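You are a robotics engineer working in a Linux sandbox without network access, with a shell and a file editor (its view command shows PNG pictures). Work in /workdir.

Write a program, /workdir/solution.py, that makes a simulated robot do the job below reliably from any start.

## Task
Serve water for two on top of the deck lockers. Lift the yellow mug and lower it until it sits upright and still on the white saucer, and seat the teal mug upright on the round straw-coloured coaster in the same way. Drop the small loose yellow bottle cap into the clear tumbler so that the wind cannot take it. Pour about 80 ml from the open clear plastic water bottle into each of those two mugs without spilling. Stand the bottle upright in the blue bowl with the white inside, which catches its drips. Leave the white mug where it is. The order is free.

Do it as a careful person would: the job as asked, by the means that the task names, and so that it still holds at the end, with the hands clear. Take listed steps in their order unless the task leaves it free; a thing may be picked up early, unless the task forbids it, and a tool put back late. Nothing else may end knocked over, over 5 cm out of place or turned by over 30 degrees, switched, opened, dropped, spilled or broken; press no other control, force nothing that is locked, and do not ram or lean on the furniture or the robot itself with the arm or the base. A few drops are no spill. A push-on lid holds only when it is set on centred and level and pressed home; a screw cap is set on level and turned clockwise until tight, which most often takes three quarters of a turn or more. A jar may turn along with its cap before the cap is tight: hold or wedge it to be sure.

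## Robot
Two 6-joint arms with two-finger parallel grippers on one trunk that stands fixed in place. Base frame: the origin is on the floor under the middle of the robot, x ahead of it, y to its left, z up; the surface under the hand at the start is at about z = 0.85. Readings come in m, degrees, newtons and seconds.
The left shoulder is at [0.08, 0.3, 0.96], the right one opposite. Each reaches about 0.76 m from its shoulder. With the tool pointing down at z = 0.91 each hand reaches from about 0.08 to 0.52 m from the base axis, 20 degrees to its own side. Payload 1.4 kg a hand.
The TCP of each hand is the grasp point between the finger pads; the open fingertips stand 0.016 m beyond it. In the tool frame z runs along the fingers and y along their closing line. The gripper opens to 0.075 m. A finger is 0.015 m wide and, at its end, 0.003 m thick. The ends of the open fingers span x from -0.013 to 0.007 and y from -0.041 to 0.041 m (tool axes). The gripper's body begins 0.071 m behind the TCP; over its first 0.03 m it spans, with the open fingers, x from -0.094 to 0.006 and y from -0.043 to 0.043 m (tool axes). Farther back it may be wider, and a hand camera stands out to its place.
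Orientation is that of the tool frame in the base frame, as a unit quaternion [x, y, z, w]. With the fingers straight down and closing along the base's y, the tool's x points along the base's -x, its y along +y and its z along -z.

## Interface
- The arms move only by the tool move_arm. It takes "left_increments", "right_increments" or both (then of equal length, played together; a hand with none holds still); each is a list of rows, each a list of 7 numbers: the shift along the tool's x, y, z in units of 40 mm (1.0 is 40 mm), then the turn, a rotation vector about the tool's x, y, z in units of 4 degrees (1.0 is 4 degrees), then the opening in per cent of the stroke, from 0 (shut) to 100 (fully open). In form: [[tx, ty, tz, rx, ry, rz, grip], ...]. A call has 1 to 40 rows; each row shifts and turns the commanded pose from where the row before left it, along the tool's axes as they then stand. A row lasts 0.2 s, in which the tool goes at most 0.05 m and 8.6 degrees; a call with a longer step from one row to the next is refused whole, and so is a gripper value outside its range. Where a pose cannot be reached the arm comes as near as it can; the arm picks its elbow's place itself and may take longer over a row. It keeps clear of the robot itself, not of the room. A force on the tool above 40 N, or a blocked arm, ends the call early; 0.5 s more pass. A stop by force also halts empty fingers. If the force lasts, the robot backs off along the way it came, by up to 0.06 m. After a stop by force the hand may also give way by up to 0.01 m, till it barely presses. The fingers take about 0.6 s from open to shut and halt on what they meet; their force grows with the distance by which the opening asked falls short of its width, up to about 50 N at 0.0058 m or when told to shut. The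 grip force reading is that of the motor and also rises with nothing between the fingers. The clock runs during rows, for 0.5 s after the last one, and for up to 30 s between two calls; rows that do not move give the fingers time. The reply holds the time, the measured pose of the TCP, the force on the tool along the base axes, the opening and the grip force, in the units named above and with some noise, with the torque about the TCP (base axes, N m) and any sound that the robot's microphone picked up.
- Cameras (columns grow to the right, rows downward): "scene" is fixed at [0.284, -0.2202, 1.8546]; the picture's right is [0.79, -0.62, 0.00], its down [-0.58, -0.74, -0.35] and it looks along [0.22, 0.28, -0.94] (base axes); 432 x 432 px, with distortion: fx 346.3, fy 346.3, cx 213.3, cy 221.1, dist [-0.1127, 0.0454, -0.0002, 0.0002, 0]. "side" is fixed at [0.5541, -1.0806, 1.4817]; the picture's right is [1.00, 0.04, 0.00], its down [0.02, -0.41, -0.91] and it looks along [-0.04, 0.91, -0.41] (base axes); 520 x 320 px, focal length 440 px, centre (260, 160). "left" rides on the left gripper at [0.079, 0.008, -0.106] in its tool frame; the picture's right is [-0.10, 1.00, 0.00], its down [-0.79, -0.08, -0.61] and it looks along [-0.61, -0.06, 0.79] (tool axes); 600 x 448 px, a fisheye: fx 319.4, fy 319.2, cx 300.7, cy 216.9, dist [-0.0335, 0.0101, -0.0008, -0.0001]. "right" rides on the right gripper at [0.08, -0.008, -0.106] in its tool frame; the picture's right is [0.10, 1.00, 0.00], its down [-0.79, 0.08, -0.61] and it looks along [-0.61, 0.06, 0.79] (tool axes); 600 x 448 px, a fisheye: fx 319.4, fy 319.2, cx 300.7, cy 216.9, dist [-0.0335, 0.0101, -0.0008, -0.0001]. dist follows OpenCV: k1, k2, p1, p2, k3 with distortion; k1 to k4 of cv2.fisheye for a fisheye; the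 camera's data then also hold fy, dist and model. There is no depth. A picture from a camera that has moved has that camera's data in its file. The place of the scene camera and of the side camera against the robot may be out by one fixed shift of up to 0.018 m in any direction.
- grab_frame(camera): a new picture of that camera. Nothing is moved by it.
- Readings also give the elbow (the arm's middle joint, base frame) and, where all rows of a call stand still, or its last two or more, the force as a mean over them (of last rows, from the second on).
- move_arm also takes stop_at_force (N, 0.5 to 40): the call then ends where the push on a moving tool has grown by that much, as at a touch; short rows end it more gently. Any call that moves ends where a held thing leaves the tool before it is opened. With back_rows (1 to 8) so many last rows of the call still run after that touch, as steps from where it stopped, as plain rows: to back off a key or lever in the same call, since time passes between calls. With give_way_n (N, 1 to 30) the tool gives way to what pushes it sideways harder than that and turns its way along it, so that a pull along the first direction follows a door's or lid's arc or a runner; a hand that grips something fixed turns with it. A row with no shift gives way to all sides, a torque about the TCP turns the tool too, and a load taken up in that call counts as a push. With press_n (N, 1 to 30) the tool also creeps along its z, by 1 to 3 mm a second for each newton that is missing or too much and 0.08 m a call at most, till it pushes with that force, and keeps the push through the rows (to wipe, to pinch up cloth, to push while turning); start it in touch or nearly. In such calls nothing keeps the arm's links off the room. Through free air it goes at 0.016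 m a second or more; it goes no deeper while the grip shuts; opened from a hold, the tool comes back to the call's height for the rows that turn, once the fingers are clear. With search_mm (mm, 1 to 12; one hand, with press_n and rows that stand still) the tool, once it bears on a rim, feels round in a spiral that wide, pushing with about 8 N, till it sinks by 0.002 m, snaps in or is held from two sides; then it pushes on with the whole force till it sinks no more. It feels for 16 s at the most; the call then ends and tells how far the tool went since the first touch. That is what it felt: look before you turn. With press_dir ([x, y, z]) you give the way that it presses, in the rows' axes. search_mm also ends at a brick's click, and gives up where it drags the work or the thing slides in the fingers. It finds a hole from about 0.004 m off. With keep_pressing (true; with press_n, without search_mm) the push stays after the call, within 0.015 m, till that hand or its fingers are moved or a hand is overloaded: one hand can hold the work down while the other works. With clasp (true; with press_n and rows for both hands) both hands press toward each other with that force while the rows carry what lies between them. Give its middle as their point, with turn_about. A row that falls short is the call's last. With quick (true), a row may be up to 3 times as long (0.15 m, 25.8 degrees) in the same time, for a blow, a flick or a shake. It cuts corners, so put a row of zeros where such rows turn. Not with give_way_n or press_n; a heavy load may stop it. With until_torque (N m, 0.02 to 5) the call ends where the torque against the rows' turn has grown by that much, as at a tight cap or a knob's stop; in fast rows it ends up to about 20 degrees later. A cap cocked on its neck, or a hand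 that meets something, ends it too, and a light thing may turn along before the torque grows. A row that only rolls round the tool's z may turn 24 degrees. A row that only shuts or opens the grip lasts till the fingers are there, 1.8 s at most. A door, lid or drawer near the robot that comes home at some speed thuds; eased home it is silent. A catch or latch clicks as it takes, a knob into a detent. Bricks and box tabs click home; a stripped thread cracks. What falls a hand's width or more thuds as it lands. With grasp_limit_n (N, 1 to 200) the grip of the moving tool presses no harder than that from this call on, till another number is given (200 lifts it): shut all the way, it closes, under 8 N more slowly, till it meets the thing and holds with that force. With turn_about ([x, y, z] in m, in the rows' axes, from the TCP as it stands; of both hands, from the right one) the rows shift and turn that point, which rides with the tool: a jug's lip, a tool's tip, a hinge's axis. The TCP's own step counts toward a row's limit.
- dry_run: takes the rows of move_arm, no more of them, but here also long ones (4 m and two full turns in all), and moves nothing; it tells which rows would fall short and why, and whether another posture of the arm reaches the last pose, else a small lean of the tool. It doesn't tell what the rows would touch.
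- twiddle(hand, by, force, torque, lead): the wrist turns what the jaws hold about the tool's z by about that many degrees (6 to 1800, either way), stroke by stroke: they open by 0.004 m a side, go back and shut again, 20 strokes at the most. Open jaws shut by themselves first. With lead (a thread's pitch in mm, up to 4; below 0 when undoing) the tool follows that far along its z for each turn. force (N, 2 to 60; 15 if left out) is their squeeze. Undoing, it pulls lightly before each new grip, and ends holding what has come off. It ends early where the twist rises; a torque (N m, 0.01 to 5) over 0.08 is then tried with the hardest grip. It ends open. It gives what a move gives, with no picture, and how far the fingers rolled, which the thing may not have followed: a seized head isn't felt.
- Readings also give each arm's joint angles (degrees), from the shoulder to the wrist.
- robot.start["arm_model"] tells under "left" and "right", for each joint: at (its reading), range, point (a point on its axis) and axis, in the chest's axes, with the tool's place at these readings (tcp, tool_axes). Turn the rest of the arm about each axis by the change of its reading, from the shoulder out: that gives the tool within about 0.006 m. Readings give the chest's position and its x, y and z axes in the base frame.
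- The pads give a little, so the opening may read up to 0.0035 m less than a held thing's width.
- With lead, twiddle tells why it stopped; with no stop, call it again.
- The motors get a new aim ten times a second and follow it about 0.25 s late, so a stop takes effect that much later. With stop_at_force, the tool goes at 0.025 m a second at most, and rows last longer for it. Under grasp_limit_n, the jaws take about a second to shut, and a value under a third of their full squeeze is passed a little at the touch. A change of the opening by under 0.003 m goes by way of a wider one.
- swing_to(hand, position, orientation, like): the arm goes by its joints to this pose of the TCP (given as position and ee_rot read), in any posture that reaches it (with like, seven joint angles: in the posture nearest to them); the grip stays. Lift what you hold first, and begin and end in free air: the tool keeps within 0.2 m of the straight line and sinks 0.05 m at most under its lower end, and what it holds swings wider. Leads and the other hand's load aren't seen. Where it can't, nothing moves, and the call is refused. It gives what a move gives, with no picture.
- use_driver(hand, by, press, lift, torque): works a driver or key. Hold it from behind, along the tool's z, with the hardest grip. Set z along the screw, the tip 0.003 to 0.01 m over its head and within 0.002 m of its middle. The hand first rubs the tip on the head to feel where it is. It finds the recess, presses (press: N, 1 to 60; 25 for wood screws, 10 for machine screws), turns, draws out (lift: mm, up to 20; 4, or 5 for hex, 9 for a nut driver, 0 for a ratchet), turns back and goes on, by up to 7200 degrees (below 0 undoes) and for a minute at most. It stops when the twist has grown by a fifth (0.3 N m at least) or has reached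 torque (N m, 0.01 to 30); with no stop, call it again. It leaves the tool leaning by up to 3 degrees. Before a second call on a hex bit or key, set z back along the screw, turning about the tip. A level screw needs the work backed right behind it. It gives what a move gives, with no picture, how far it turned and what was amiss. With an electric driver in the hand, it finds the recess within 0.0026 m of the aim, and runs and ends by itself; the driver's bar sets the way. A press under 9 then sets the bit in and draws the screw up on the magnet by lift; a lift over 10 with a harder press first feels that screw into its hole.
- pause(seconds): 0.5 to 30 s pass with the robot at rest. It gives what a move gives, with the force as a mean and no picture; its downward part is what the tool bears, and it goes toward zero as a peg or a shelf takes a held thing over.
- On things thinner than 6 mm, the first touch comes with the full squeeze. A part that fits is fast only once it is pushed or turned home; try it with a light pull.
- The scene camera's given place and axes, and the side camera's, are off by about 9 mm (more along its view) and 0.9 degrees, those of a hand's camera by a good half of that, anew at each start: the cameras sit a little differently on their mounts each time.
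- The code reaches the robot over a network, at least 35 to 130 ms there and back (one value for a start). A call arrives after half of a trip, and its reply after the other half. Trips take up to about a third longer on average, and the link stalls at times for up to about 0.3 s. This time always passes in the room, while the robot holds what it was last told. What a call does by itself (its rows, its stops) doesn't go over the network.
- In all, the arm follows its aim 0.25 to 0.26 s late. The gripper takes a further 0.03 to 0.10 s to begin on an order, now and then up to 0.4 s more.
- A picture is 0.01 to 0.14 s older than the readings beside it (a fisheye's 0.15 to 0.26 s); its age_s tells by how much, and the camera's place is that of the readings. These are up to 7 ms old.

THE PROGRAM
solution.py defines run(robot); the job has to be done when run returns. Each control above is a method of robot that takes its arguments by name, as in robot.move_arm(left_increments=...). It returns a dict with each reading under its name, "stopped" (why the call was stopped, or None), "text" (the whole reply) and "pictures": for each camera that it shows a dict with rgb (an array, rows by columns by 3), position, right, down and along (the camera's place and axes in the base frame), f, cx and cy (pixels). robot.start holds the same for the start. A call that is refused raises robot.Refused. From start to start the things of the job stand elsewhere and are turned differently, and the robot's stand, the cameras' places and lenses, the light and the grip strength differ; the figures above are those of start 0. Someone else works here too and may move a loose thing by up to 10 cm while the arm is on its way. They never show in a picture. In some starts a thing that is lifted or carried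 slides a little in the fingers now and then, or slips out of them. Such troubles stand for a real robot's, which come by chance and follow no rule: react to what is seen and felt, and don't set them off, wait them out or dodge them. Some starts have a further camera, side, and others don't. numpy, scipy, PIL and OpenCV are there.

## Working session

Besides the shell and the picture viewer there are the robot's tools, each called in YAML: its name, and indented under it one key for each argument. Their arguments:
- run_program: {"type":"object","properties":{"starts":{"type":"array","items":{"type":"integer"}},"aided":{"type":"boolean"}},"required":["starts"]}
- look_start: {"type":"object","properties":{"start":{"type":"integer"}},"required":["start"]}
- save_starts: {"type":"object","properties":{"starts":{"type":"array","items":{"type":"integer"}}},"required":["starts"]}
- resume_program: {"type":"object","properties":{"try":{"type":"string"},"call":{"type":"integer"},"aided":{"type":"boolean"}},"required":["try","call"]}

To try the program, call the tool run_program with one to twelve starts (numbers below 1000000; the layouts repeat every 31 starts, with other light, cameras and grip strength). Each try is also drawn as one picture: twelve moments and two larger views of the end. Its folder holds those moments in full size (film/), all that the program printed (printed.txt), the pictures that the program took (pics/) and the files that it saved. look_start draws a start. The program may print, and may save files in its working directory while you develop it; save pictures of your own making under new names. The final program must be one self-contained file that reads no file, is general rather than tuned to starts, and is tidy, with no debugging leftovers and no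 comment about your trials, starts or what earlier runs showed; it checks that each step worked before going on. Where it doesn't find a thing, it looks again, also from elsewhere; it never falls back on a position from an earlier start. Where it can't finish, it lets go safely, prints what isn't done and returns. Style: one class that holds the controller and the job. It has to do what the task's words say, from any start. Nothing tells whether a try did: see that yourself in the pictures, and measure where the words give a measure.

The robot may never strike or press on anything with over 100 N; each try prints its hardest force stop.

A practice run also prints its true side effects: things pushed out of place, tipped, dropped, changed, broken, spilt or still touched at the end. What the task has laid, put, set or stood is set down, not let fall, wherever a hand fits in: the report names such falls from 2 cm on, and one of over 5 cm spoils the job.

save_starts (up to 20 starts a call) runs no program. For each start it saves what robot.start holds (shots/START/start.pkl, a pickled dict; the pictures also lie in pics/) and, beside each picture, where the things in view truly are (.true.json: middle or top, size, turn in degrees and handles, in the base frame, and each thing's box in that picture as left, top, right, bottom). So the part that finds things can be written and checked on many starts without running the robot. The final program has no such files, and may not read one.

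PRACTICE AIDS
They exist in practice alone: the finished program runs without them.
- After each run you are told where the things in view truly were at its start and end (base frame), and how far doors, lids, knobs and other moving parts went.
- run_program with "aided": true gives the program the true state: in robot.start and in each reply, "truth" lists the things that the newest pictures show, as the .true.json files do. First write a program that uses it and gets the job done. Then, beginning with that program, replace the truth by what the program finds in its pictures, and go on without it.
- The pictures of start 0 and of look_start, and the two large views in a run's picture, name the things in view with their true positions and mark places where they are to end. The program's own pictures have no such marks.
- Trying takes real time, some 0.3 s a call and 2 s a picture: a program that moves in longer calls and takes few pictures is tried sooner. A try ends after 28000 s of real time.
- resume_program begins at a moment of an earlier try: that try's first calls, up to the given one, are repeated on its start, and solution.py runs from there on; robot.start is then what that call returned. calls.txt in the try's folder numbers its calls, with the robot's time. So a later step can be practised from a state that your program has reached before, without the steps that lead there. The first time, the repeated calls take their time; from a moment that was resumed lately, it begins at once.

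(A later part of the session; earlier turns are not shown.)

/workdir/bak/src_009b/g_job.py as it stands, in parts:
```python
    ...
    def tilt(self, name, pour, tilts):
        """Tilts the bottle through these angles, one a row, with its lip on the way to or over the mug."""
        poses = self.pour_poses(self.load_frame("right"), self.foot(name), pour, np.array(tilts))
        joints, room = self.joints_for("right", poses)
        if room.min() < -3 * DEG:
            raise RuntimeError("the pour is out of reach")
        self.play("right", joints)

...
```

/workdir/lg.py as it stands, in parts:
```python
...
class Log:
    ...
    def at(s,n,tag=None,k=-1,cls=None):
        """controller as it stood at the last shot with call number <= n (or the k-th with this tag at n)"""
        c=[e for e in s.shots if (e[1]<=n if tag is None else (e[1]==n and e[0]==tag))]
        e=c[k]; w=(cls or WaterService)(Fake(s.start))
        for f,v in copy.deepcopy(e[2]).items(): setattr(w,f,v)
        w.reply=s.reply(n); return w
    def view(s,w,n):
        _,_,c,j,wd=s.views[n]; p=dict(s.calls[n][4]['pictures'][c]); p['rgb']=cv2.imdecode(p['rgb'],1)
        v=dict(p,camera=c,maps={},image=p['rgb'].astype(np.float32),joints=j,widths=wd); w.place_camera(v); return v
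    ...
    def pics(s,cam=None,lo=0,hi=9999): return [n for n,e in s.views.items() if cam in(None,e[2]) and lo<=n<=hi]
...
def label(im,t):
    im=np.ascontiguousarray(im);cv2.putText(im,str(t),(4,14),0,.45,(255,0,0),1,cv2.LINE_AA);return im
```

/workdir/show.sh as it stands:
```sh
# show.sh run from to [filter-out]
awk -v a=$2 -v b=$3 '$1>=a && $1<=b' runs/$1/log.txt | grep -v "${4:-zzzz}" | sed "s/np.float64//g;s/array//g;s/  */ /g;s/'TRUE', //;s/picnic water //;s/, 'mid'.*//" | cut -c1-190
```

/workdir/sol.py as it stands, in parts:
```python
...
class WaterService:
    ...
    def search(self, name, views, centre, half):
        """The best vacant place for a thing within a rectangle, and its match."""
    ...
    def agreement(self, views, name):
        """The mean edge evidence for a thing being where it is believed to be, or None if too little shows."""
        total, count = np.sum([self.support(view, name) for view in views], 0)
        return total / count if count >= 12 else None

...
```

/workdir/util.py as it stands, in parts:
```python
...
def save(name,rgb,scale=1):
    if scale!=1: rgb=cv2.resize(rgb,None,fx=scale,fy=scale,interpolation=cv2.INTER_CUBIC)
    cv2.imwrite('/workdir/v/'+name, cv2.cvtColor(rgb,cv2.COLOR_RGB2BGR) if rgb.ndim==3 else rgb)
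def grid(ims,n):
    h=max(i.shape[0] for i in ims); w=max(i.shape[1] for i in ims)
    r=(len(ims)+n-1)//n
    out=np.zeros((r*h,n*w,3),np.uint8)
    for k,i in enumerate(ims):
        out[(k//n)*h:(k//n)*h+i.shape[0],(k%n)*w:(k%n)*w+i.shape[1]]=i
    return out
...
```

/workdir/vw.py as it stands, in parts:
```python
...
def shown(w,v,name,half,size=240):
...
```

```bash
cd /workdir && bash show.sh 015_start35 0 135 'settle\|travel\|calibrate\|^.*-> True' | head -120
```

```text
 8 20.3 survey
 10 20.3 locate bowl True [0. 0. 0.] [ 561.8 -348.4 850. ]
 10 20.3 locate saucer True [0. 0. 0.] [705. 161.8 850. ]
 10 20.3 locate yellow mug True [0. 0. 0.] [694.3 -6.4 850. ]
 10 20.3 locate teal mug True [0. 0. 0.] [497.5 -16.1 850. ]
 10 20.3 locate coaster True [0. 0. 0.] [ 738.8 -500.5 850. ]
 10 20.3 locate cap True [0. 0. 0.] [466.1 317.7 850. ]
 16 30.9 locate yellow mug False [694.7 -4.1 850. ] [694.7 -4.1 850. ]
 16 30.9 look left bow30 sau99 tea71 coa3 cap99
 16 30.9 look right bow93 sau99 yel19 tea69 coa84 cap94
 16 30.9 look scene bow90 sau99 yel83 tea58 coa93 cap98
 16 30.9 look side bow93 sau99 yel9 tea70 cap93
 16 30.9 locate yellow mug True [694.7 -4.1 850. ] [ 607.1 -496.9 850. ]
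 16 30.9 locate bottle True [0. 0. 0.] [ 547.1 -139.1 850. ]
 16 30.9 locate white mug True [0. 0. 0.] [ 719. -368.8 850. ]
 16 30.9 locate tumbler True [0. 0. 0.] [494.8 170.6 850. ]
 16 30.9 things bow [ 563.5 -346.1] sau [709.6 162. ] tea [499.6 -13. ] coa [ 739. -500.3] cap [470.3 320.9] yel [ 608.5 -495. ] bot [ 547.1 -139.1] whi [ 719. -369.2] tum [494.8 170.6]
 16 30.9 seat cap
 16 30.9 pick cap [494.8 170.6 930. ] None
 16 30.9 plan_grasp cap [494.8 170.6 930. ]
 16 30.9 -> ['left', ([ 5.4, 66. , 15.5]), (1.508878358208187), (0.09199999999999997)]
 21 50.3 look left tea67 cap98 tum61
 21 50.3 look scene bow90 sau99 tea62 coa93 cap98 bot6 whi94 tum99
 21 50.3 look side bow92 sau99 tea73 cap93 yel88 bot59 whi82 tum50
 23 55.4 look left cap97 tum80
 27 59.7 look left cap97
 29 62.6 grip left 0.0 7
 30 66.2 -> width 0.0307 14.1 err [ 0.5 1.3 -1. ] None
 30 66.2 lift left 0.0
 32 68.8 look left cap93
 32 68.8 load cap foot [463. 320.7 22.3] tilt [-0.4 -0.3] inhand [ 6. 0.3 13.3] [-21.9 0.1 -52.9] W 0.0 w 30.7 ('lid', [0.465, 0.322, 0.876], 'tilt', 1, [0.87, 0.883]
 32 68.8 place left .
 32 68.8 plan_placing left [492.1 170.8 930. ]
 32 68.8 -> [([-16.6, 0. ]), (0.08360030502080917)]
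 32 68.8 plan_placing left [492.1 170.8 930. ]
 32 68.8 -> [([-16.6, 0. ]), (0.08360030502080917)]
 35 71.4 look left tea72 bot76 tum69 cap94
 35 71.4 look scene bow90 sau99 tea61 coa93 bot5 whi94 tum99
 35 71.4 load cap foot [470.7 259.9 110.7] tilt [-0.5 -0.2] inhand [ 6.5 0.4 13. ] [-21.9 -0. -53. ] W 0.0 w 30.7 ('lid', [0.472, 0.26, 0.966], 'tilt', 1, [0.96, 0.973]
 35 71.4 plan_placing left [492.6 170.5 930. ]
 35 71.4 -> [([-16.7, 0. ]), (0.0835135206580162)]
 39 74.8 look left bow15 sau99 tea74 yel6 bot68 tum95 cap95
 39 74.8 look scene bow90 sau99 tea56 coa93 bot6 whi94 tum99
 39 74.8 look side bow92 sau99 tea68 yel89 bot60 whi82 tum59
 39 74.8 load cap foot [488.4 171.7 120.3] tilt [-0. 0.2] inhand [ 6.7 0.4 12.7] [-21.8 0.1 -53. ] W 0.0 w 30.7 ('lid', [0.49, 0.172, 0.976], 'tilt', 1, [0.969, 0.983]
 39 74.8 plan_placing left [492.8 170.5 930. ]
 39 74.8 -> [([-16.7, 0. ]), (0.0833137258887291)]
 42 82.2 step_back left
 42 82.2 grip left 0.039 5
 43 83.7 -> width 0.0389 0.0 err [-0.1 -0.2 0. ] None
 47 85.7 look left bow-3 sau99 tea68 yel6 bot71 tum93 cap81
 47 85.7 look scene bow90 sau99 tea57 coa93 bot6 whi94
 47 85.7 look side bow92 sau99 tea70 yel89 bot60 whi82 tum56 cap95
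 47 85.7 things bow [ 562.8 -346.4] sau [707.8 161.9] tea [497.6 -13.5] coa [ 738.7 -500.3] yel [ 606.9 -495.3] bot [ 546.7 -139.6] whi [ 718.5 -369.1] tum [492.7 170.6]
 47 85.7 prepare teal mug
 47 85.7 plan_pour teal mug [ 738.7 -500.3 855. ] . 0.016
 47 85.7 -> None
 47 85.7 plan_pour teal mug [497.6 -13.5 850. ] . 0.012
 47 85.7 -> [([ 37.3, 103. , 2.1]), ([ 493.4, 47.6, 1037.1, -45.5, 34.5, -108.8]), '.']
 47 85.7 prepare yellow mug
 47 85.7 plan_pour yellow mug [707.8 161.9 856. ] . 0.016
 47 85.7 -> None
 47 85.7 plan_pour yellow mug [ 606.9 -495.3 850.1] . 0.012
 47 85.7 -> None
 47 85.7 plan_pour yellow mug [565.7 85.2 850. ] . 0.016
 47 85.7 -> [([ 62.2, 129.8, 2.2]), ([ 590. , 166.4, 1029.3, -56.2, 25.6, -126. ]), '.']
 47 85.7 plan_grasp yellow mug [565.7 85.2 850. ]
 47 85.7 -> ['right', ([-41.4, 31.4, -15.5]), (-0.3126241087225987), (0.11912843124296502)]
 47 85.7 plan_pour yellow mug [590.7 60.2 850. ] . 0.016
 47 85.7 -> [([ 54.3, 119.8, 2.1]), ([ 602.5, 119.9, 1029.1, -63.6, 26.1, -123.3]), '.']
 47 85.7 plan_grasp yellow mug [590.7 60.2 850. ]
 47 85.7 -> ['right', ([-18.3, 24.6, 49.8]), (-0.01683618149147148), (0.08436674172001579)]
 47 85.7 plan_pour yellow mug [565.7 60.2 850. ] . 0.016
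 47 85.7 -> [([ 60.1, 132.4, 2.7]), ([ 590.3, 135.7, 1023.6, -67.1, 32.7, -120.4]), '.']
 47 85.7 plan_grasp yellow mug [565.7 60.2 850. ]
 47 85.7 -> ['right', ([ 17.8, 30.7, -16.3]), (0.09677679470934053), (0.10449070893956547)]
 47 85.7 plan_pour yellow mug [590.7 35.2 850. ] . 0.016
 47 85.7 -> [([ 46.3, 111.9, 2.1]), ([ 569.2, 104. , 1022.8, -41.1, 42.7, -114.7]), '.']
 47 85.7 plan_grasp yellow mug [590.7 35.2 850. ]
 47 85.7 -> ['right', ([-53., 36., -30.]), (0.2970455284853508), (0.0906627289466736)]
 47 85.7 plan_pour yellow mug [615.7 35.2 850. ] . 0.016
 47 85.7 -> [([33.7, 99.5, 2.1]), ([ 610.8, 100.6, 1039.6, -47.4, 27.7, -117.8]), '.']
 47 85.7 plan_grasp yellow mug [615.7 35.2 850. ]
 47 85.7 -> ['right', ([ -5. , 31.1, -57.3]), (0.21482630692536353), (0.08485389535760146)]
 47 85.7 plan_pour yellow mug [590.7 85.2 850. ] . 0.016
 47 85.7 -> [([ 55.8, 120.4, 2.1]), ([ 572.7, 151.6, 1024.8, -49.2, 40.8, -116.9]), '.']
 47 85.7 plan_grasp yellow mug [590.7 85.2 850. ]
 47 85.7 -> ['right', ([-24.5, 23. , -22.6]), (-0.2605023602146994), (0.1051130511292061)]
 47 85.7 plan_pour yellow mug [615.7 10.2 850. ] . 0.016
 47 85.7 -> [([ 34.8, 100.8, 2.1]), ([ 612.3, 75.4, 1022.3, -56.1, 32.6, -125.2]), '.']
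 47 85.7 plan_grasp yellow mug [615.7 10.2 850. ]
 47 85.7 -> ['right', ([-13.9, 37.2, 12.2]), (0.38233012842424086), (0.15678407389649685)]
 47 85.7 plan_pour yellow mug [540.7 85.2 850. ] . 0.016
 47 85.7 -> [([ 63.7, 141.7, 3.2]), ([ 454.5, 123.6, 994.5, -56.4, 69.3, -140.4]), '.']
 47 85.7 plan_grasp yellow mug [540.7 85.2 850. ]
 47 85.7 -> ['right', ([-34.9, 43.3, -8.7]), (0.6797242759643671), (0.09955668568199927)]
 47 85.7 plan_pour yellow mug [707.8 161.9 856. ] . 0.016
 47 85.7 -> None
 47 85.7 plan_pour yellow mug [565.7 85.2 850. ] . 0.016
 47 85.7 -> [([ 62.2, 130.5, 2.3]), ([ 585.5, 170.7, 1027.2, -52.8, 28.2, -126. ]), '.']
 47 85.7 plan_grasp yellow mug [565.7 85.2 850. ]
 47 85.7 -> ['right', ([-15.1, 36. , -3.7]), (0.18875902929699184), (0.09416160003940477)]
 47 85.7 pick yellow mug [565.7 85.2 850. ] .
 52 102.6 locate yellow mug False [ 606.7 -495.4 850.1] [ 606.7 -495.4 850.1]
 52 102.6 look right bow95 yel18 whi49
 52 102.6 look scene bow89 sau99 tea65 coa93 bot7 whi94 tum99
 52 102.6 look side bow91 sau99 tea75 yel89 bot60 whi82 tum44
 56 106.8 locate yellow mug False [ 606.8 -495.4 850.1] [ 606.8 -495.4 850.1]
 56 106.8 look right bow96 yel15 whi73
 56 106.8 look scene bow89 sau99 tea63 coa93 bot5 whi94 tum99
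 56 106.8 look side bow91 sau99 tea73 yel91 bot59 whi83 tum44
 63 114.3 look right yel26
 63 114.3 look scene bow89 sau99 tea65 coa93 bot6 whi95 tum99
 63 114.3 look side bow91 sau99 tea76 bot59 whi83 tum44
 67 121.1 grip right 0.0 7
 68 123.3 -> width 0.0002 42.4 err [-1.3 1.5 -3.4] None
 68 123.3 !! RuntimeError('the grasp missed the yellow mug')
 68 123.3 !! RuntimeError('the grasp missed the yellow mug')
 68 123.3 recover
 68 123.3 step_back right
```

View /workdir/runs/015_start35/film.png

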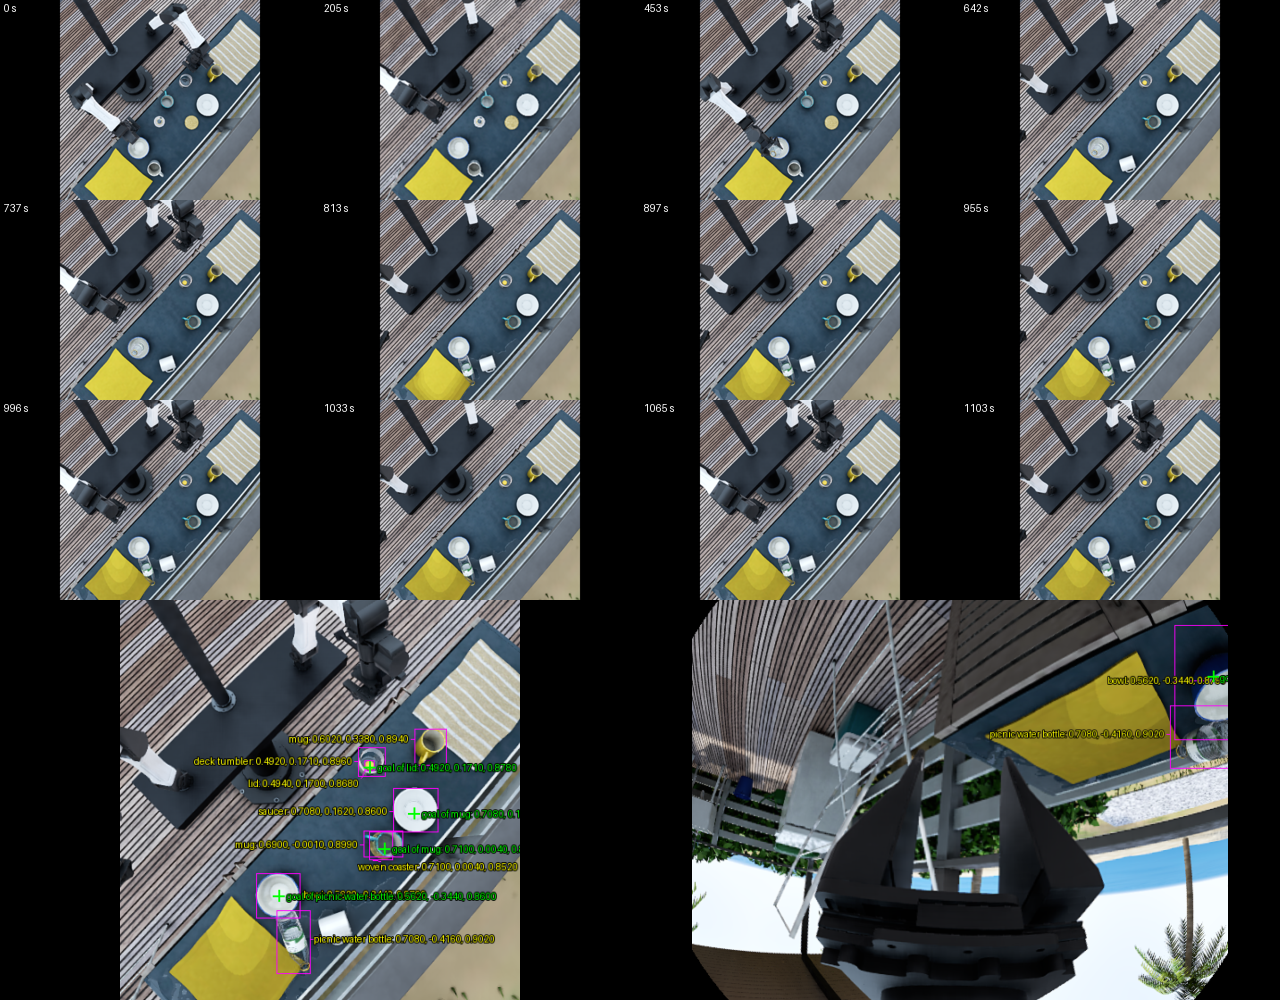

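```bash
cd /workdir && bash show.sh 015_start57 0 20 'settle\|travel\|calibrate\|^.*-> True' | head -22; echo; grep -n "measure\|splash\|SLID\|!!\| fill \| seat \|prepare" runs/015_start48/log.txt | cut -c1-130 | head -70
```

```text
 8 20.9 survey
 10 20.9 locate bowl True [0. 0. 0.] [ 468.3 -467.8 850. ]
 10 20.9 locate saucer True [0. 0. 0.] [737. 36.3 850. ]
 10 20.9 locate yellow mug True [0. 0. 0.] [ 755. -122.2 850. ]
 10 20.9 locate teal mug True [0. 0. 0.] [514.3 -94.6 850. ]
 10 20.9 locate coaster True [0. 0. 0.] [647.3 240.5 850. ]
 10 20.9 locate cap True [0. 0. 0.] [500. 183.8 850. ]
 16 32.2 locate yellow mug False [ 745.6 -133.3 850. ] [ 745.6 -133.3 850. ]
 16 32.2 locate coaster False [636.7 227.2 850. ] [636.7 227.2 850. ]
 16 32.2 look left bow40 sau98 yel48 tea59 coa11 cap97
 16 32.2 look right bow95 sau98 yel21 tea74 coa21 cap75
 16 32.2 look scene bow91 sau99 yel86 tea66 coa75 cap99
 16 32.2 look side bow93 sau98 yel31
 16 32.2 locate bottle True [0. 0. 0.] [ 685.4 -261.3 850. ]
 16 32.2 locate white mug True [0. 0. 0.] [ 739.1 -514.3 850. ]
 16 32.2 locate tumbler True [0. 0. 0.] [446.9 35.9 850. ]
 16 32.2 things bow [ 462.7 -482.4] sau [728. 22.6] yel [ 746.4 -133.6] tea [ 506.9 -107.4] coa [637.6 228.4] cap [489.2 172.2] bot [ 685.2 -261.9] whi [ 738.8 -514.7] tum [446.9 35.9]
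 16 32.2 seat cap
 16 32.2 pick cap [446.9 35.9 930. ] None
 16 32.2 plan_grasp cap [446.9 35.9 930. ]
 16 32.2 -> ['left', ([-14.1, 66. , 15.5]), (1.508878358208187), (0.09381679123236697)]

22: 16  30.6 seat cap
67: 42  81.8 prepare teal mug
72: 42  81.8  seat teal mug .
108: 71 130.8    SLID teal mug
137: 93 156.4 prepare yellow mug
161:111 192.8    SLID yellow mug
200:132 222.4 fill teal mug
246:172 289.8  splash . 71.0
252:178 300.8  measure teal mug 0.0 W 4.0 tilt 64.8 [66]
254:178 300.8  splash . 73.2
260:184 315.4  measure teal mug 0.0 W 4.0 tilt 64.3 [66]
262:184 315.4  splash . 75.4
268:190 331.3  measure teal mug 0.0 W 4.0 tilt 64.2 [66]
270:190 331.3  splash . 77.6
276:196 347.9  measure teal mug 0.0 W 4.0 tilt 62.9 [66]
292:212 371.4  splash . 77.8
298:218 382.3  measure teal mug 0.0 W 3.9 tilt 66.4 [69]
300:218 382.3  splash . 80.0
306:224 396.3  measure teal mug 0.0 W 3.9 tilt 65.9 [68]
308:224 396.3  splash . 82.2
314:230 410.3  measure teal mug 9.8 W 3.9 tilt 65.1 [69]
324:240 421.5   SLID bottle
331:246 430.2  splash . 82.4
335:250 441.2  measure teal mug 53.9 W 3.6 tilt 66.9 [74]
337:250 441.2  splash . 82.7
344:256 454.4  measure teal mug 55.5 W 3.1 tilt 67.3 [74]
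359:269 471.9  splash . 82.6
363:273 482.8  measure teal mug 53.6 W 3.0 tilt 66.5 [72]
365:273 482.8  splash . 84.6
369:277 495.8  measure teal mug 54.6 W 3.0 tilt 66.7 [72]
371:277 495.8  splash . 86.6
377:283 508.7  measure teal mug 57.5 W 3.0 tilt 66.4 [72]
379:283 508.7  splash . 88.3
383:287 524.1  measure teal mug 61.4 W 3.0 tilt 66.7 [72]
385:287 524.1  splash . 89.6
391:293 536.5  measure teal mug 69.8 W 3.0 tilt 66.8 [72]
393:293 536.5  splash . 90.1
399:299 551.8  measure teal mug 70.3 W 2.9 tilt 67.0 [72]
401:299 551.8  splash . 90.8
407:305 566.1  measure teal mug 71.9 W 2.9 tilt 66.5 [72]
409:305 566.1  splash . 91.4
415:311 581.0  measure teal mug 70.2 W 2.9 tilt 66.9 [72]
417:311 581.0  splash . 92.1
421:315 595.9  measure teal mug 67.8 W 2.9 tilt 66.7 [72]
423:315 595.9  splash . 92.7
429:321 608.8  measure teal mug 70.5 W 2.9 tilt 66.9 [72]
431:321 608.8  splash . 93.3
437:327 623.5  measure teal mug 71.0 W 2.9 tilt 66.0 [72]
439:327 623.5  splash . 94.0
445:333 638.1  measure teal mug 72.0 W 2.9 tilt 66.0 [70]
447:333 638.1  splash . 94.6
451:337 652.7  measure teal mug 70.0 W 2.9 tilt 65.6 [70]
453:337 652.7  splash . 95.3
454:341 665.6  SLID bottle
460:343 665.6  measure teal mug 71.8 W 2.9 tilt 64.7 [70]
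462:343 665.6  splash . 95.9
468:349 681.1  measure teal mug 72.6 W 2.9 tilt 64.4 [70]
470:349 681.1  splash . 96.5
474:353 696.5  measure teal mug 70.3 W 2.8 tilt 64.3 [70]
476:353 696.5  splash . 97.1
482:359 709.5  measure teal mug 75.5 W 2.8 tilt 64.4 [70]
484:360 719.2 fill yellow mug
496:371 741.1  SLID bottle
512:387 764.3  splash . 96.1
516:391 775.7  measure yellow mug 0.0 W 0.2 tilt 67.0 [67]
518:391 775.7  splash . 98.3
522:395 789.2  measure yellow mug 0.0 W 0.2 tilt 67.6 [67]
524:396 796.4  !! RuntimeError('the yellow mug holds too little')
536:404 807.6 fill yellow mug
564:427 852.1  splash . 97.3
```

View /workdir/runs/015_start48/film.png

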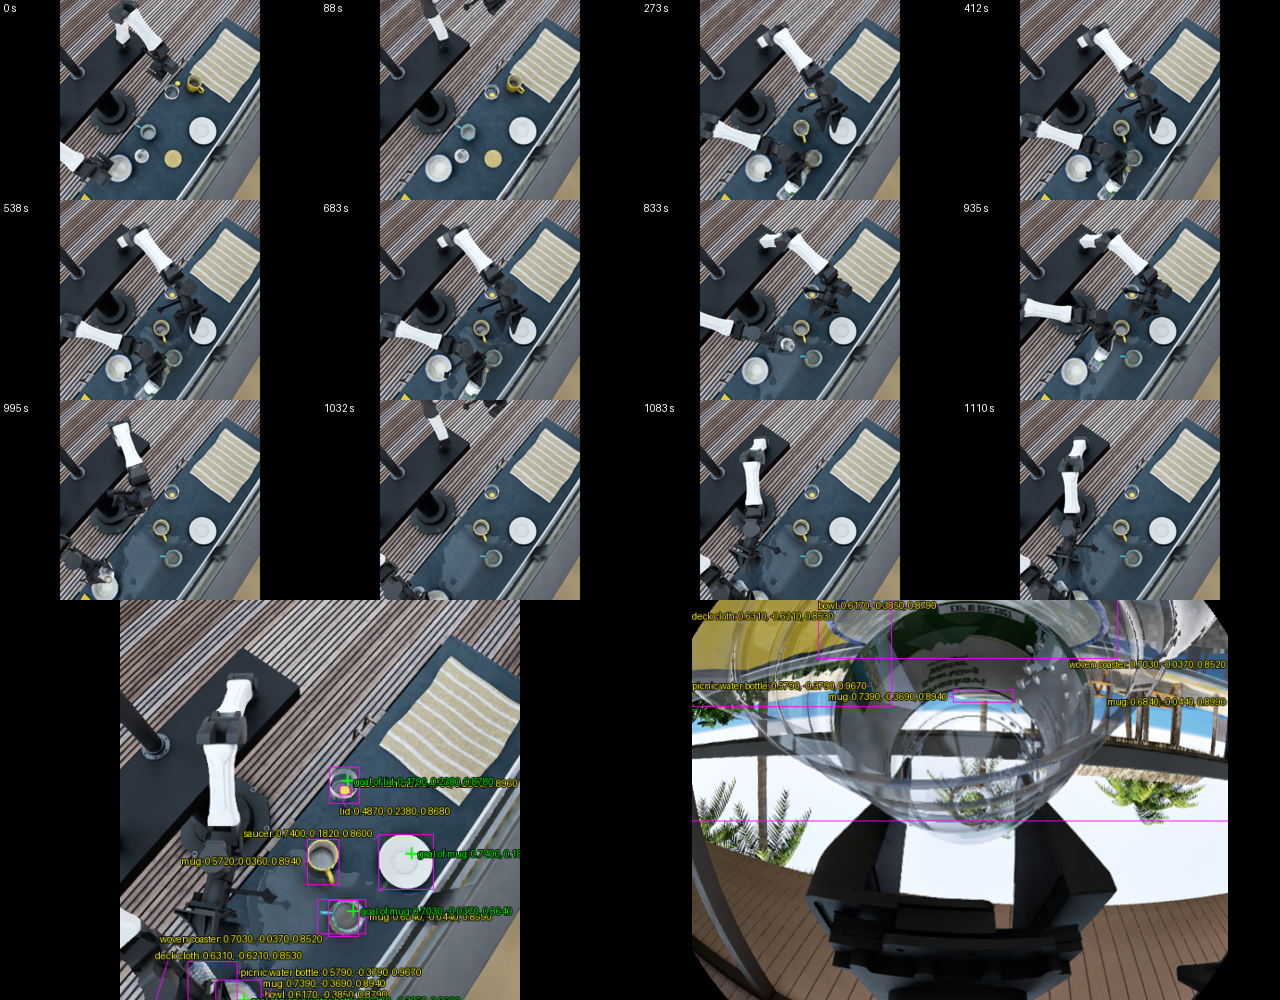

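```bash
cd /workdir && bash show.sh 015_start48 132 275 'travel\|plan_\|-> \[' | cut -c1-200 | head -130
```

```text
132 222.4 look left bow44 sau98 bot91 tea62 yel84
132 222.4 look scene bow94 sau99 coa60 bot31 tum90 tea64 yel71
132 222.4 fill teal mug
132 222.4 pick bottle [ 514.6 -249.3 857. ]
136 233.8 look right bot85 tea69 yel77
136 233.8 look scene bow93 sau99 coa62 bot34 tum91 tea66 yel64
138 237.5 look right bot41 tea74 yel80
141 242.1 look right bot61 tea79 yel80
143 246.0 grip right 0.0 7
144 248.4 -> width 0.0581 42.3 err [-0.2 -0.4 0.1] None
144 248.4 lift right 4.6
147 252.5 look right tea71 yel64 bot-4
147 252.5 load bottle foot [ 581.4 -126.6 42.7] tilt [-3.3 -1.2] inhand [90.1 0. 16.2] [-55.9 -0. -12.4] W 3.9 w 58.1 ('bottle', [0.572, -0.124, 0.957], 'tilt', 0, [0.85, 1.063]
150 256.1 look scene bow94 sau99 coa54 tum91 tea63 yel66 bot48
150 256.1 look right tea72 bot2
150 256.1 load bottle foot [ 631.1 -138.1 48.3] tilt [-0.9 0.9] inhand [90. -0.1 15.8] [-56.1 1. -11.6] W 3.9 w 58.1 ('bottle', [0.623, -0.134, 0.962], 'tilt', 2, [0.854, 1.07]
154 266.0 look left sau82 coa62 tea75 yel94 bot49
154 266.0 look right tea61 bot1
154 266.0 load bottle foot [ 693.2 -154.5 49.1] tilt [2.2 1.1] inhand [90.5 -1.3 10.2] [-56.4 1.4 -10. ] W 3.9 w 58.1 ('bottle', [0.694, -0.147, 0.962], 'tilt', 3, [0.854, 1.07]
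155 272.9 aim_lip teal mug [ 283.6 1565.3 47.1]
161 274.9 look right coa56 tea27 bot30
161 274.9 look left sau82 coa63 tea68 yel95 bot1
161 274.9 look scene bow94 sau99 tum78 tea55 yel64 bot22
161 274.9 look side bow94 sau97 whi10 tum99 tea32 bot0
161 274.9 load bottle foot [ 696.3 -242.3 75.5] tilt [ 1.9 51.9] inhand [87.8 -0.6 8.3] [-56.6 0.8 -9.1] W 3.9 w 58.2 ('bottle', [0.697, -0.184, 0.953], 'tilt', 65, [0.879, 1.028]
169 283.4 look right coa54 tea22 bot24
169 283.4 look left sau82 coa59 tea67 yel94 bot0
169 283.4 look scene bow93 sau99 tum78 tea59 yel64 bot17
169 283.4 look side bow93 sau97 whi12 tum99 tea33 bot6
169 283.4 load bottle foot [ 698.5 -242.8 80.2] tilt [-0.1 52.5] inhand [86.8 -1.4 7.5] [-56.6 0.9 -8.8] W 3.9 w 58.2 ('bottle', [0.696, -0.183, 0.955], 'tilt', 66, [0.883, 1.028]
172 289.8 splash . 71.0
178 300.8 look left sau82 coa66 tea70 yel96 bot-1
178 300.8 look right coa59 tea25 bot26
178 300.8 look scene bow93 sau99 tum77 tea60 yel64 bot28
178 300.8 look side bow93 sau97 whi12 tum99 tea30 bot18
178 300.8 load bottle foot [ 694.9 -245.7 75.4] tilt [ 0.1 51.8] inhand [86. -0.1 7.2] [-56.5 0.1 -9.6] W 4.0 w 58.2 ('bottle', [0.694, -0.188, 0.954], 'tilt', 66, [0.88, 1.027]
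178 300.8 measure teal mug 0.0 W 4.0 tilt 64.8 [66]
178 300.8 lip miss 3.1
178 300.8 splash . 73.2
184 315.4 look left sau82 coa65 tea70 yel95 bot-1
184 315.4 look right coa60 tea28 bot26
184 315.4 look scene bow93 sau99 tum79 tea64 yel64 bot28
184 315.4 look side bow93 sau97 whi12 tum99 tea32 bot11
184 315.4 load bottle foot [ 694.5 -245.3 76.2] tilt [ 0.1 51.6] inhand [86. 0.6 7.1] [-56.4 -0.4 -9.8] W 4.0 w 58.2 ('bottle', [0.694, -0.188, 0.955], 'tilt', 66, [0.881, 1.028]
184 315.4 measure teal mug 0.0 W 4.0 tilt 64.3 [66]
184 315.4 lip miss 4.1
184 315.4 splash . 75.4
190 331.3 look left sau81 coa64 tea70 yel93 bot-1
190 331.3 look right coa60 tea28 bot36
190 331.3 look scene bow94 sau99 tum80 tea67 yel64 bot28
190 331.3 look side bow93 sau97 whi12 tum99 tea28
190 331.3 load bottle foot [ 695.3 -245.1 79.1] tilt [-0.3 51.6] inhand [85.7 0.1 7.5] [-56.4 -0.4 -10.3] W 4.0 w 58.2 ('bottle', [0.695, -0.188, 0.957], 'tilt', 66, [0.883, 1.03]
190 331.3 measure teal mug 0.0 W 4.0 tilt 64.2 [66]
190 331.3 lip miss 5.6
190 331.3 splash . 77.6
196 347.9 look left sau80 coa67 tea70 yel94 bot-2
196 347.9 look right coa58 tea32 bot31
196 347.9 look scene bow94 sau99 tum79 tea64 yel64 bot28
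196 347.9 look side bow93 sau97 whi11 tum99 tea31
196 347.9 load bottle foot [ 696.1 -241.6 78. ] tilt [-0.8 51. ] inhand [85.6 0.9 7.7] [-56.3 -1.2 -10.6] W 4.0 w 58.2 ('bottle', [0.695, -0.185, 0.958], 'tilt', 66, [0.884, 1.031]
196 347.9 measure teal mug 0.0 W 4.0 tilt 62.9 [66]
196 347.9 lip miss 7.4
196 347.9 aim_lip teal mug [ 283.6 1565.3 47.1]
203 355.7 look right coa58 tea29 bot24
203 355.7 look left sau80 coa65 tea71 yel94 bot-1
203 355.7 look scene bow93 sau99 tum80 tea62 yel64 bot29
203 355.7 look side bow93 sau97 whi12 tum99 tea30
203 355.7 load bottle foot [ 696.1 -242.8 77.6] tilt [-0.5 51. ] inhand [85.5 1.1 7.2] [-56.3 -1.4 -10.3] W 4.0 w 58.2 ('bottle', [0.695, -0.186, 0.957], 'tilt', 66, [0.884, 1.031]
211 365.1 look right coa57 tea25 bot29
211 365.1 look left sau76 coa65 tea73 yel93 bot-2
211 365.1 look scene bow94 sau99 tum81 tea65 yel64 bot26
211 365.1 look side bow94 sau98 whi10 tum99 tea31 bot11
211 365.1 load bottle foot [ 697. -249.3 78.7] tilt [ 0. 52.6] inhand [85.5 0.7 8.1] [-56.2 -1.1 -11.2] W 3.9 w 58.2 ('bottle', [0.697, -0.191, 0.953], 'tilt', 69, [0.884, 1.023]
212 371.4 splash . 77.8
218 382.3 look left sau80 coa62 tea66 yel92 bot0
218 382.3 look right coa43 tea19 bot33
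218 382.3 look scene bow94 sau99 tum81 tea56 yel63 bot21
218 382.3 look side bow94 sau97 whi24 tum99 tea24 bot19
218 382.3 load bottle foot [ 696.2 -241.5 73.2] tilt [ 2.6 52.4] inhand [85.7 1.7 6.9] [-56.5 -1.8 -9.1] W 3.9 w 58.2 ('bottle', [0.698, -0.183, 0.95], 'tilt', 69, [0.88, 1.019]
218 382.3 measure teal mug 0.0 W 3.9 tilt 66.4 [69]
218 382.3 lip miss 6.4
218 382.3 splash . 80.0
224 396.3 look left coa60 tea68 yel93 bot3
224 396.3 look right coa41 tea23 bot41
224 396.3 look scene bow94 sau99 tum82 tea55 yel63 bot19
224 396.3 look side bow94 sau97 whi19 tum99 tea21
224 396.3 load bottle foot [ 698.1 -239.3 77.3] tilt [ 2.3 52.2] inhand [85.5 1.4 7.2] [-56.5 -1.8 -9.2] W 3.9 w 58.0 ('bottle', [0.699, -0.181, 0.953], 'tilt', 68, [0.884, 1.023]
224 396.3 measure teal mug 0.0 W 3.9 tilt 65.9 [68]
224 396.3 lip miss 6.5
224 396.3 splash . 82.2
230 410.3 look left coa59 tea67 yel92 bot4
230 410.3 look right coa41 tea27 bot1
230 410.3 look scene bow94 sau99 tum81 tea58 yel63 bot26
230 410.3 look side bow94 sau97 whi18 tum99 tea17
230 410.3 load bottle foot [ 697.6 -237. 76.8] tilt [ 3. 51.9] inhand [85.1 2.7 7.2] [-56.6 -2.8 -8.7] W 3.9 w 58.0 ('bottle', [0.699, -0.18, 0.955], 'tilt', 69, [0.885, 1.025]
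230 410.3 measure teal mug 9.8 W 3.9 tilt 65.1 [69]
230 410.3 lip miss 8.8
230 410.3 aim_lip teal mug [ 283.6 1565.3 47.1]
236 415.8 look right coa41 tea17 bot8
236 415.8 look left coa59 tea68 yel93 bot1
236 415.8 look scene bow94 sau99 tum81 tea59 yel62 bot22
236 415.8 look side bow94 sau97 whi16 tum99 tea26 bot-2
236 415.8 load bottle foot [ 697. -241.4 76.4] tilt [ 2.3 51.7] inhand [84.7 2.3 7.8] [-56.4 -2.7 -9.5] W 3.8 w 58.0 ('bottle', [0.698, -0.185, 0.955], 'tilt', 68, [0.884, 1.025]
240 421.5 SLID bottle
242 421.5 look right coa41 tea15 bot31
242 421.5 look left coa62 tea72 yel93 bot0
242 421.5 look scene bow94 sau99 tum82 tea61 yel63 bot18
242 421.5 look side bow92 sau98 whi12 tum99 tea25
242 421.5 load bottle foot [ 706.6 -244.1 78.2] tilt [-6.6 50.5] inhand [82.3 3. 16.8] [-54.6 -4.2 -16.7] W 3.8 w 58.0 ('bottle', [0.696, -0.189, 0.957], 'tilt', 70, [0.889, 1.025]
246 430.2 splash . 82.4
250 441.2 look left coa59 tea66 yel93 bot0
250 441.2 look right coa38 bot49
250 441.2 load bottle foot [ 698.6 -239.8 81. ] tilt [ 0. 52.7] inhand [82.2 3.2 17.5] [-54.6 -4.4 -16.9] W 3.6 w 58.0 ('bottle', [0.695, -0.182, 0.956], 'tilt', 74, [0.895, 1.018]
250 441.2 measure teal mug 53.9 W 3.6 tilt 66.9 [74]
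250 441.2 lip miss 0.9
250 441.2 splash . 82.7
256 454.4 locate coaster False [702.7 -42.4 849.9] [702.7 -42.4 849.9]
256 454.4 look left sau70 coa62 tea67 yel94 bot1
256 454.4 look right coa32 bot46
256 454.4 look scene bow93 sau99 tum82 tea58 yel63 bot27
256 454.4 look side bow94 sau98 whi39 tum99
256 454.4 load bottle foot [ 692.3 -240.1 80.9] tilt [ 4.4 52.7] inhand [83.5 3.6 12.6] [-55.6 -4.7 -13. ] W 3.1 w 58.1 ('bottle', [0.695, -0.182, 0.958], 'tilt', 74, [0.896, 1.02]
256 454.4 measure teal mug 55.5 W 3.1 tilt 67.3 [74]
256 454.4 lip miss 9.7
256 454.4 aim_lip teal mug [ 283.6 1565.3 47.1]
262 460.6 locate coaster False [702.5 -42.4 849.9] [702.5 -42.4 849.9]
262 460.6 look right coa33 bot48
262 460.6 look left coa58 tea63 yel92 bot0
262 460.6 look scene bow93 sau99 tum83 tea62 yel63 bot26
262 460.6 look side bow94 sau98 whi40 tum99
```

```bash
cd /workdir && cat vw.py | head -40; python - <<'EOF'
from lg import *
L=Log('015_start48')
print([(n,L.views[n][2]) for n in L.pics(None,140,172)])
EOF
```

```text
"""vw.py name half run/n ... : crops round a thing with its fitted outline after replaying that look"""
from rl import *
def redo(L,n):
    e=[x for x in L.shots if x[0]=='before' and x[1]<n][-1]
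    w=Rep(Fake(L.start)); w.L=L; ns=L.pics(None,e[1]+1,n); w.todo=list(ns)
    for f,v in copy.deepcopy(e[2]).items(): setattr(w,f,v)
    w.reply=L.reply(e[1]); V=[w.snap(L.views[k][2]) for k in ns]
    for v in V: w.absorb(v)
    return w,V[-1]
def shown(w,v,name,half,size=240):
    f,A=w.thing_frame(name,v['joints']);c=f+A[:,2]*BODIES[name][-1][1]/2
    d=c-v['eye'];D=np.linalg.norm(d);d/=D;r=np.cross(d,[0,0,1]);r/=np.linalg.norm(r);dn=np.cross(d,r)
    im=np.ascontiguousarray(crop(w,v,c,half,size));m=w.free_mask(v,name,f)
    for P,_,N,sh,ch,sg in w.outline(name,v['eye']-f,A):
        R=f+P-v['eye'];sh=sh&w.in_sight(v,m,R,ch);I=w.channel(v,ch);st=N*max(.003,1.5*D/v['f'])
        e=np.tanh(sg*(w.sample(I,w.project(v,f+P-st))-w.sample(I,w.project(v,f+P+st))))
        for q,x in zip(R[sh],e[sh]):
            q=q*D/(q@d);cv2.circle(im,(int((q@r/half+1)*size/2),int((q@dn/half+1)*size/2)),1,(0,255,0) if x>.3 else (255,0,0) if x<-.1 else (255,160,0),-1)
    return im
if __name__=='__main__':
    ims=[];Ls={}
    for a in sys.argv[3:]:
        r,n=a.split('/');r=r if 'start' in r else '011_start'+r
        L=Ls.get(r) or Ls.setdefault(r,Log(r));w,v=redo(L,int(n))
        ims.append(label(shown(w,v,sys.argv[1],float(sys.argv[2])),f"{a} {v['camera'][:2]} {100*(w.agreement([v],sys.argv[1]) or 0):.0f}"))
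    save('a.png',grid(ims,5))
[(141, 'right'), (147, 'right'), (149, 'scene'), (150, 'right'), (153, 'left'), (154, 'right'), (158, 'right'), (159, 'left'), (160, 'scene'), (161, 'side'), (166, 'right'), (167, 'left'), (168, 'scene'), (169, 'side')]
```

```bash
cd /workdir && cat > ov.py <<'EOF'
"""ov.py name half run n ... : crops with the outline as the run believed after that look"""
from lg import *
from vw import shown
if __name__=='__main__':
    L=Log(sys.argv[3]);ims=[];name=sys.argv[1];size=int(1280/min(4,len(sys.argv)-4))
    for n in map(int,sys.argv[4:]):
        e=[x for x in L.shots if x[0]=='after' and x[1]>=n][0]
        w=L.at(e[1],'after',0);v=L.view(w,n)
        ims.append(label(shown(w,v,name,float(sys.argv[2]),size),f"{n} {v['camera'][:2]} {100*(w.agreement([v],name) or 0):.0f}"))
    save('a.png',grid(ims,min(4,len(ims))))
EOF
python ov.py bottle 0.15 015_start48 141 147 153 154 158 159 160 161 && echo ok
```

```text
ok
```

View /workdir/v/a.png

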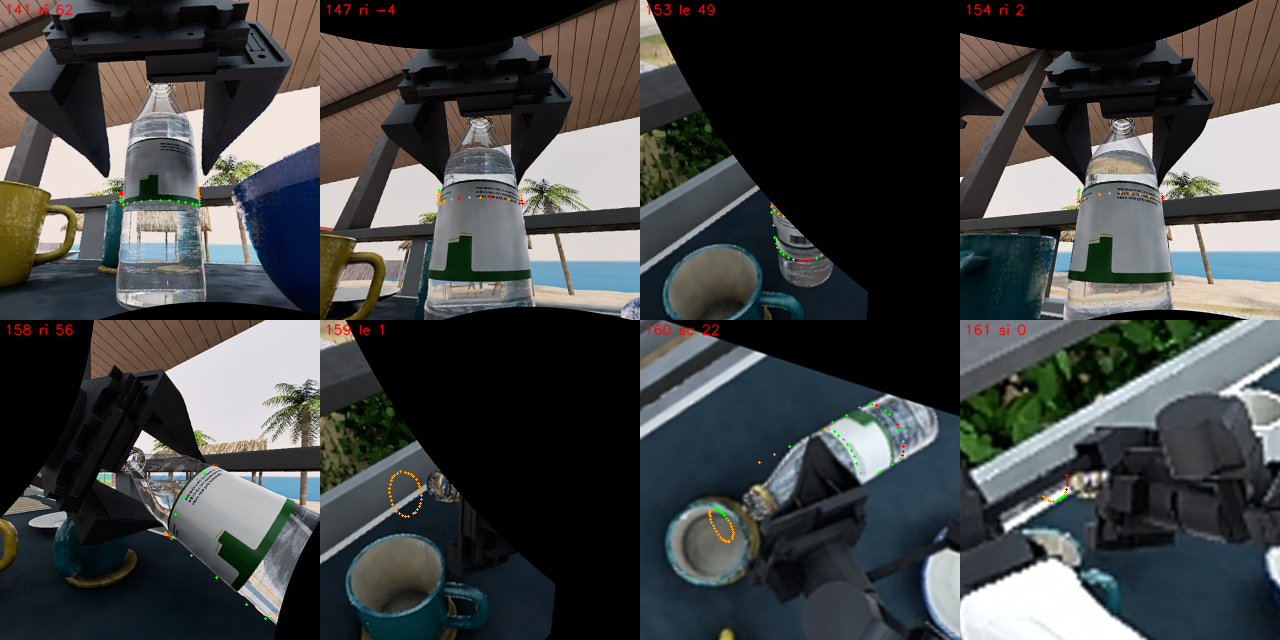

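```bash
cd /workdir && python - <<'EOF'
from lg import *
L=Log('015_start48')
for n in (143,144,145,146,148,151,152):
    r=L.calls[n][4];print(n,L.calls[n][2],r.get('t'),r.get('right_position'),r.get('right_width'),r.get('right_gripper_force'),r.get('right_wrist_force'),r.get('stopped'))
print(L.calls[145][4]['text'][:900])
EOF
for s in 32 39 52 48; do echo == $s; grep "load [tyb]\|SLID" runs/015_start$s/log.txt | sed "s/np.float64//g;s/array//g;s/  */ /g;s/'TRUE', //;s/picnic water //" | awk '{print}' | python -c "
import sys,re,numpy as np
for l in sys.stdin:
    if 'SLID' in l: print('S',end='');continue
    m=re.search(r'^ ?(\d+) .*load (\w+).*foot \[(.*?)\] tilt \[(.*?)\].*\[(0\..*?)\], .tilt., (\d+), \[(.*?),.*mid., \(\[(.*?)\]',l)
    if not m: continue
    c=np.array(eval(m[5]))*1000;mid=np.array(eval(m[8]));t=np.array(m[4].split(),float);tilt=np.degrees(np.arcsin(min(1,np.hypot(*np.radians(t)))))
    if int(m[1])<400: print('%s%s:%+.0f/%+.0f'%(m[1],m[2][0],c[2]-mid[2],int(m[6])-tilt),end=' ')
print()
"; done
```

```text
143 move_arm 246.0 [0.5731, -0.1249, 0.9399] 0.0746 0.0 [-3.4, 0.3, 0.8] None
144 move_arm 248.4 [0.5733, -0.1251, 0.94] 0.0581 42.3 [-3.9, -1.2, 1.0] None
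145 move_arm 251.5 [0.5789, -0.1231, 0.9843] 0.0581 42.9 [-0.2, -1.1, -4.6] None
146 move_arm 252.5 [0.5787, -0.1228, 0.9841] 0.0581 42.9 [-1.0, -1.4, -4.2] None
148 move_arm 256.1 [0.6324, -0.1348, 0.9898] 0.0581 43.4 [-5.7, -1.4, -3.7] None
151 move_arm 260.2 [0.7026, -0.148, 0.9915] 0.0581 43.7 [-1.9, 0.2, -3.4] None
152 move_arm 266.0 [0.7024, -0.1482, 0.9914] 0.0581 43.4 [3.5, 0.1, -3.7] None
t: 251.5
left_position: [0.2336, 0.5452, 1.101]
left_ee_rot: [-0.445, 0.857, 0.122, 0.23]
left_wrist_force: [-0.4, -0.9, -1.5]
left_ft_torque: [-0.02, -0.02, -0.02]
left_width: 0.0398
left_gripper_force: 0.1
left_joint angles: [-54.6, -6.6, 0.0, 84.9, 71.5, 90.4, 0.3]
left_elbow: [0.0535, 0.2903, 1.2211]
right_position: [0.5789, -0.1231, 0.9843]
right_ee_rot: [-0.081, 0.757, 0.107, 0.639]
right_wrist_force: [-0.2, -1.1, -4.6]
right_ft_torque: [0.06, -0.19, 0.01]
right_width: 0.0581
right_gripper_force: 42.9
right_joint angles: [19.8, 19.9, 0.0, 118.2, -38.8, 94.2, 4.0]
right_elbow: [0.1643, -0.2631, 1.2076]
right joints allow a turn about the tool's z of: [110.0, -120.0]
chest position: [-0.0002, 0.0001, 0.9599]
chest axes: [[1.0, 0.0, -0.0001], [0.0, 1.0, 0.0], [0.0001, 0.0, 1.0]]
== 32
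59y:+1/-2 64y:-0/-0 69y:+0/+0 78y:-1/+1 102b:-1/+0 104b:-1/+0 108b:-2/+0 114b:+1/-1 122b:+2/+1 132b:+2/-0 138b:+1/+0 144b:+1/+1 150b:+1/+0 156b:+2/-0 162b:+2/-0 168b:+2/-1 174b:+2/-0 178b:+1/+0 183b:-0/+0 189b:-2/-0 195b:-1/-1 203b:-0/-0 207b:-1/-0 211b:-1/+0 215b:+0/+1 221b:+2/+0 225b:-1/-0 231b:+6/-1 259t:-2/+0 263t:+2/-3 268t:-1/+0 276t:-14/-0 284t:-3/-0 296t:-2/-0 327y:+2/-1 336y:+1/-0 341y:+2/-1 346y:-2/-1 353y:-0/-0 
== 39
60y:-1/+2 63y:-0/+0 67y:+1/+0 73y:-0/+1 98b:-1/+0 101b:-2/-1 106b:-0/+0 110b:+1/-1 113b:+2/+0 121b:+1/-1 125b:+1/+0 129b:+2/+0 133b:+2/+0 137b:+2/+0 141b:+2/+1 145b:+2/+1 149b:+2/+0 154b:-1/+0 158b:-1/+1 162b:-1/-0 169b:+1/+0 179b:+2/+0 185b:+4/+0 191b:+2/-0 197b:+1/-0 201b:-1/-1 209b:-2/+0 232t:+1/-2 236t:+1/-2 240t:+0/-0 249t:+0/-0 286y:-0/+0 290y:+1/-1 292y:+1/+0 299y:-0/-1 
== 52
82b:-1/+0 84b:-0/-2 88b:-1/+1 94b:-2/+0 S100b:+0/-2 S110b:-1/-1 S116b:-0/-1 S122b:-0/-1 S128b:+1/-1 S134b:+0/-1 S140b:-1/-1 S146b:-1/-1 152b:-1/-0 S158b:+2/-3 164b:-1/+0 168b:-1/+1 177b:-1/+1 202t:-8/+7 206t:-6/+0 210t:-2/+3 218t:-1/+0 250y:-2/-1 254y:-0/+0 258y:-1/+0 267y:+1/+0 291b:-1/-1 294b:-1/-1 299b:-2/-1 305b:-0/-1 311b:+1/+0 317b:+1/-0 321b:+1/-0 325b:+2/+0 331b:+0/-0 335b:-0/+1 342b:-1/+1 370y:+1/-0 373y:+1/+0 375y:-1/+0 381y:-1/+0 
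== 48
61t:-2/-5 67t:+3/-3 S72t:+1/+1 82t:+1/-0 S113y:-2/-1 117y:-0/+0 121y:+1/-0 126y:+1/-0 147b:-42/-4 150b:-43/+1 154b:-44/+1 161b:-17/-0 169b:-18/-0 178b:-17/+1 184b:-17/+2 190b:-18/+2 196b:-18/+3 203b:-19/+3 211b:-18/+2 218b:-16/+3 224b:-18/+2 230b:-17/+4 236b:-17/+3 S242b:-20/+7 250b:-17/+7 256b:-14/+7 262b:-17/+6 266b:-19/+6 273b:-19/+6 277b:-19/+5 283b:-19/+6 287b:-19/+5 293b:-19/+5 299b:-19/+5 305b:-19/+6 311b:-19/+5 315b:-20/+5 321b:-19/+5 327b:-19/+6 333b:-21/+4 337b:-22/+4 S343b:-21/+5 349b:-21/+6 353b:-21/+6 359b:-21/+6 364b:-50/+2 S373b:-42/+1 379b:-20/-0 385b:-20/+0 391b:-18/+0 395b:-19/-1 SSSSSSS
```

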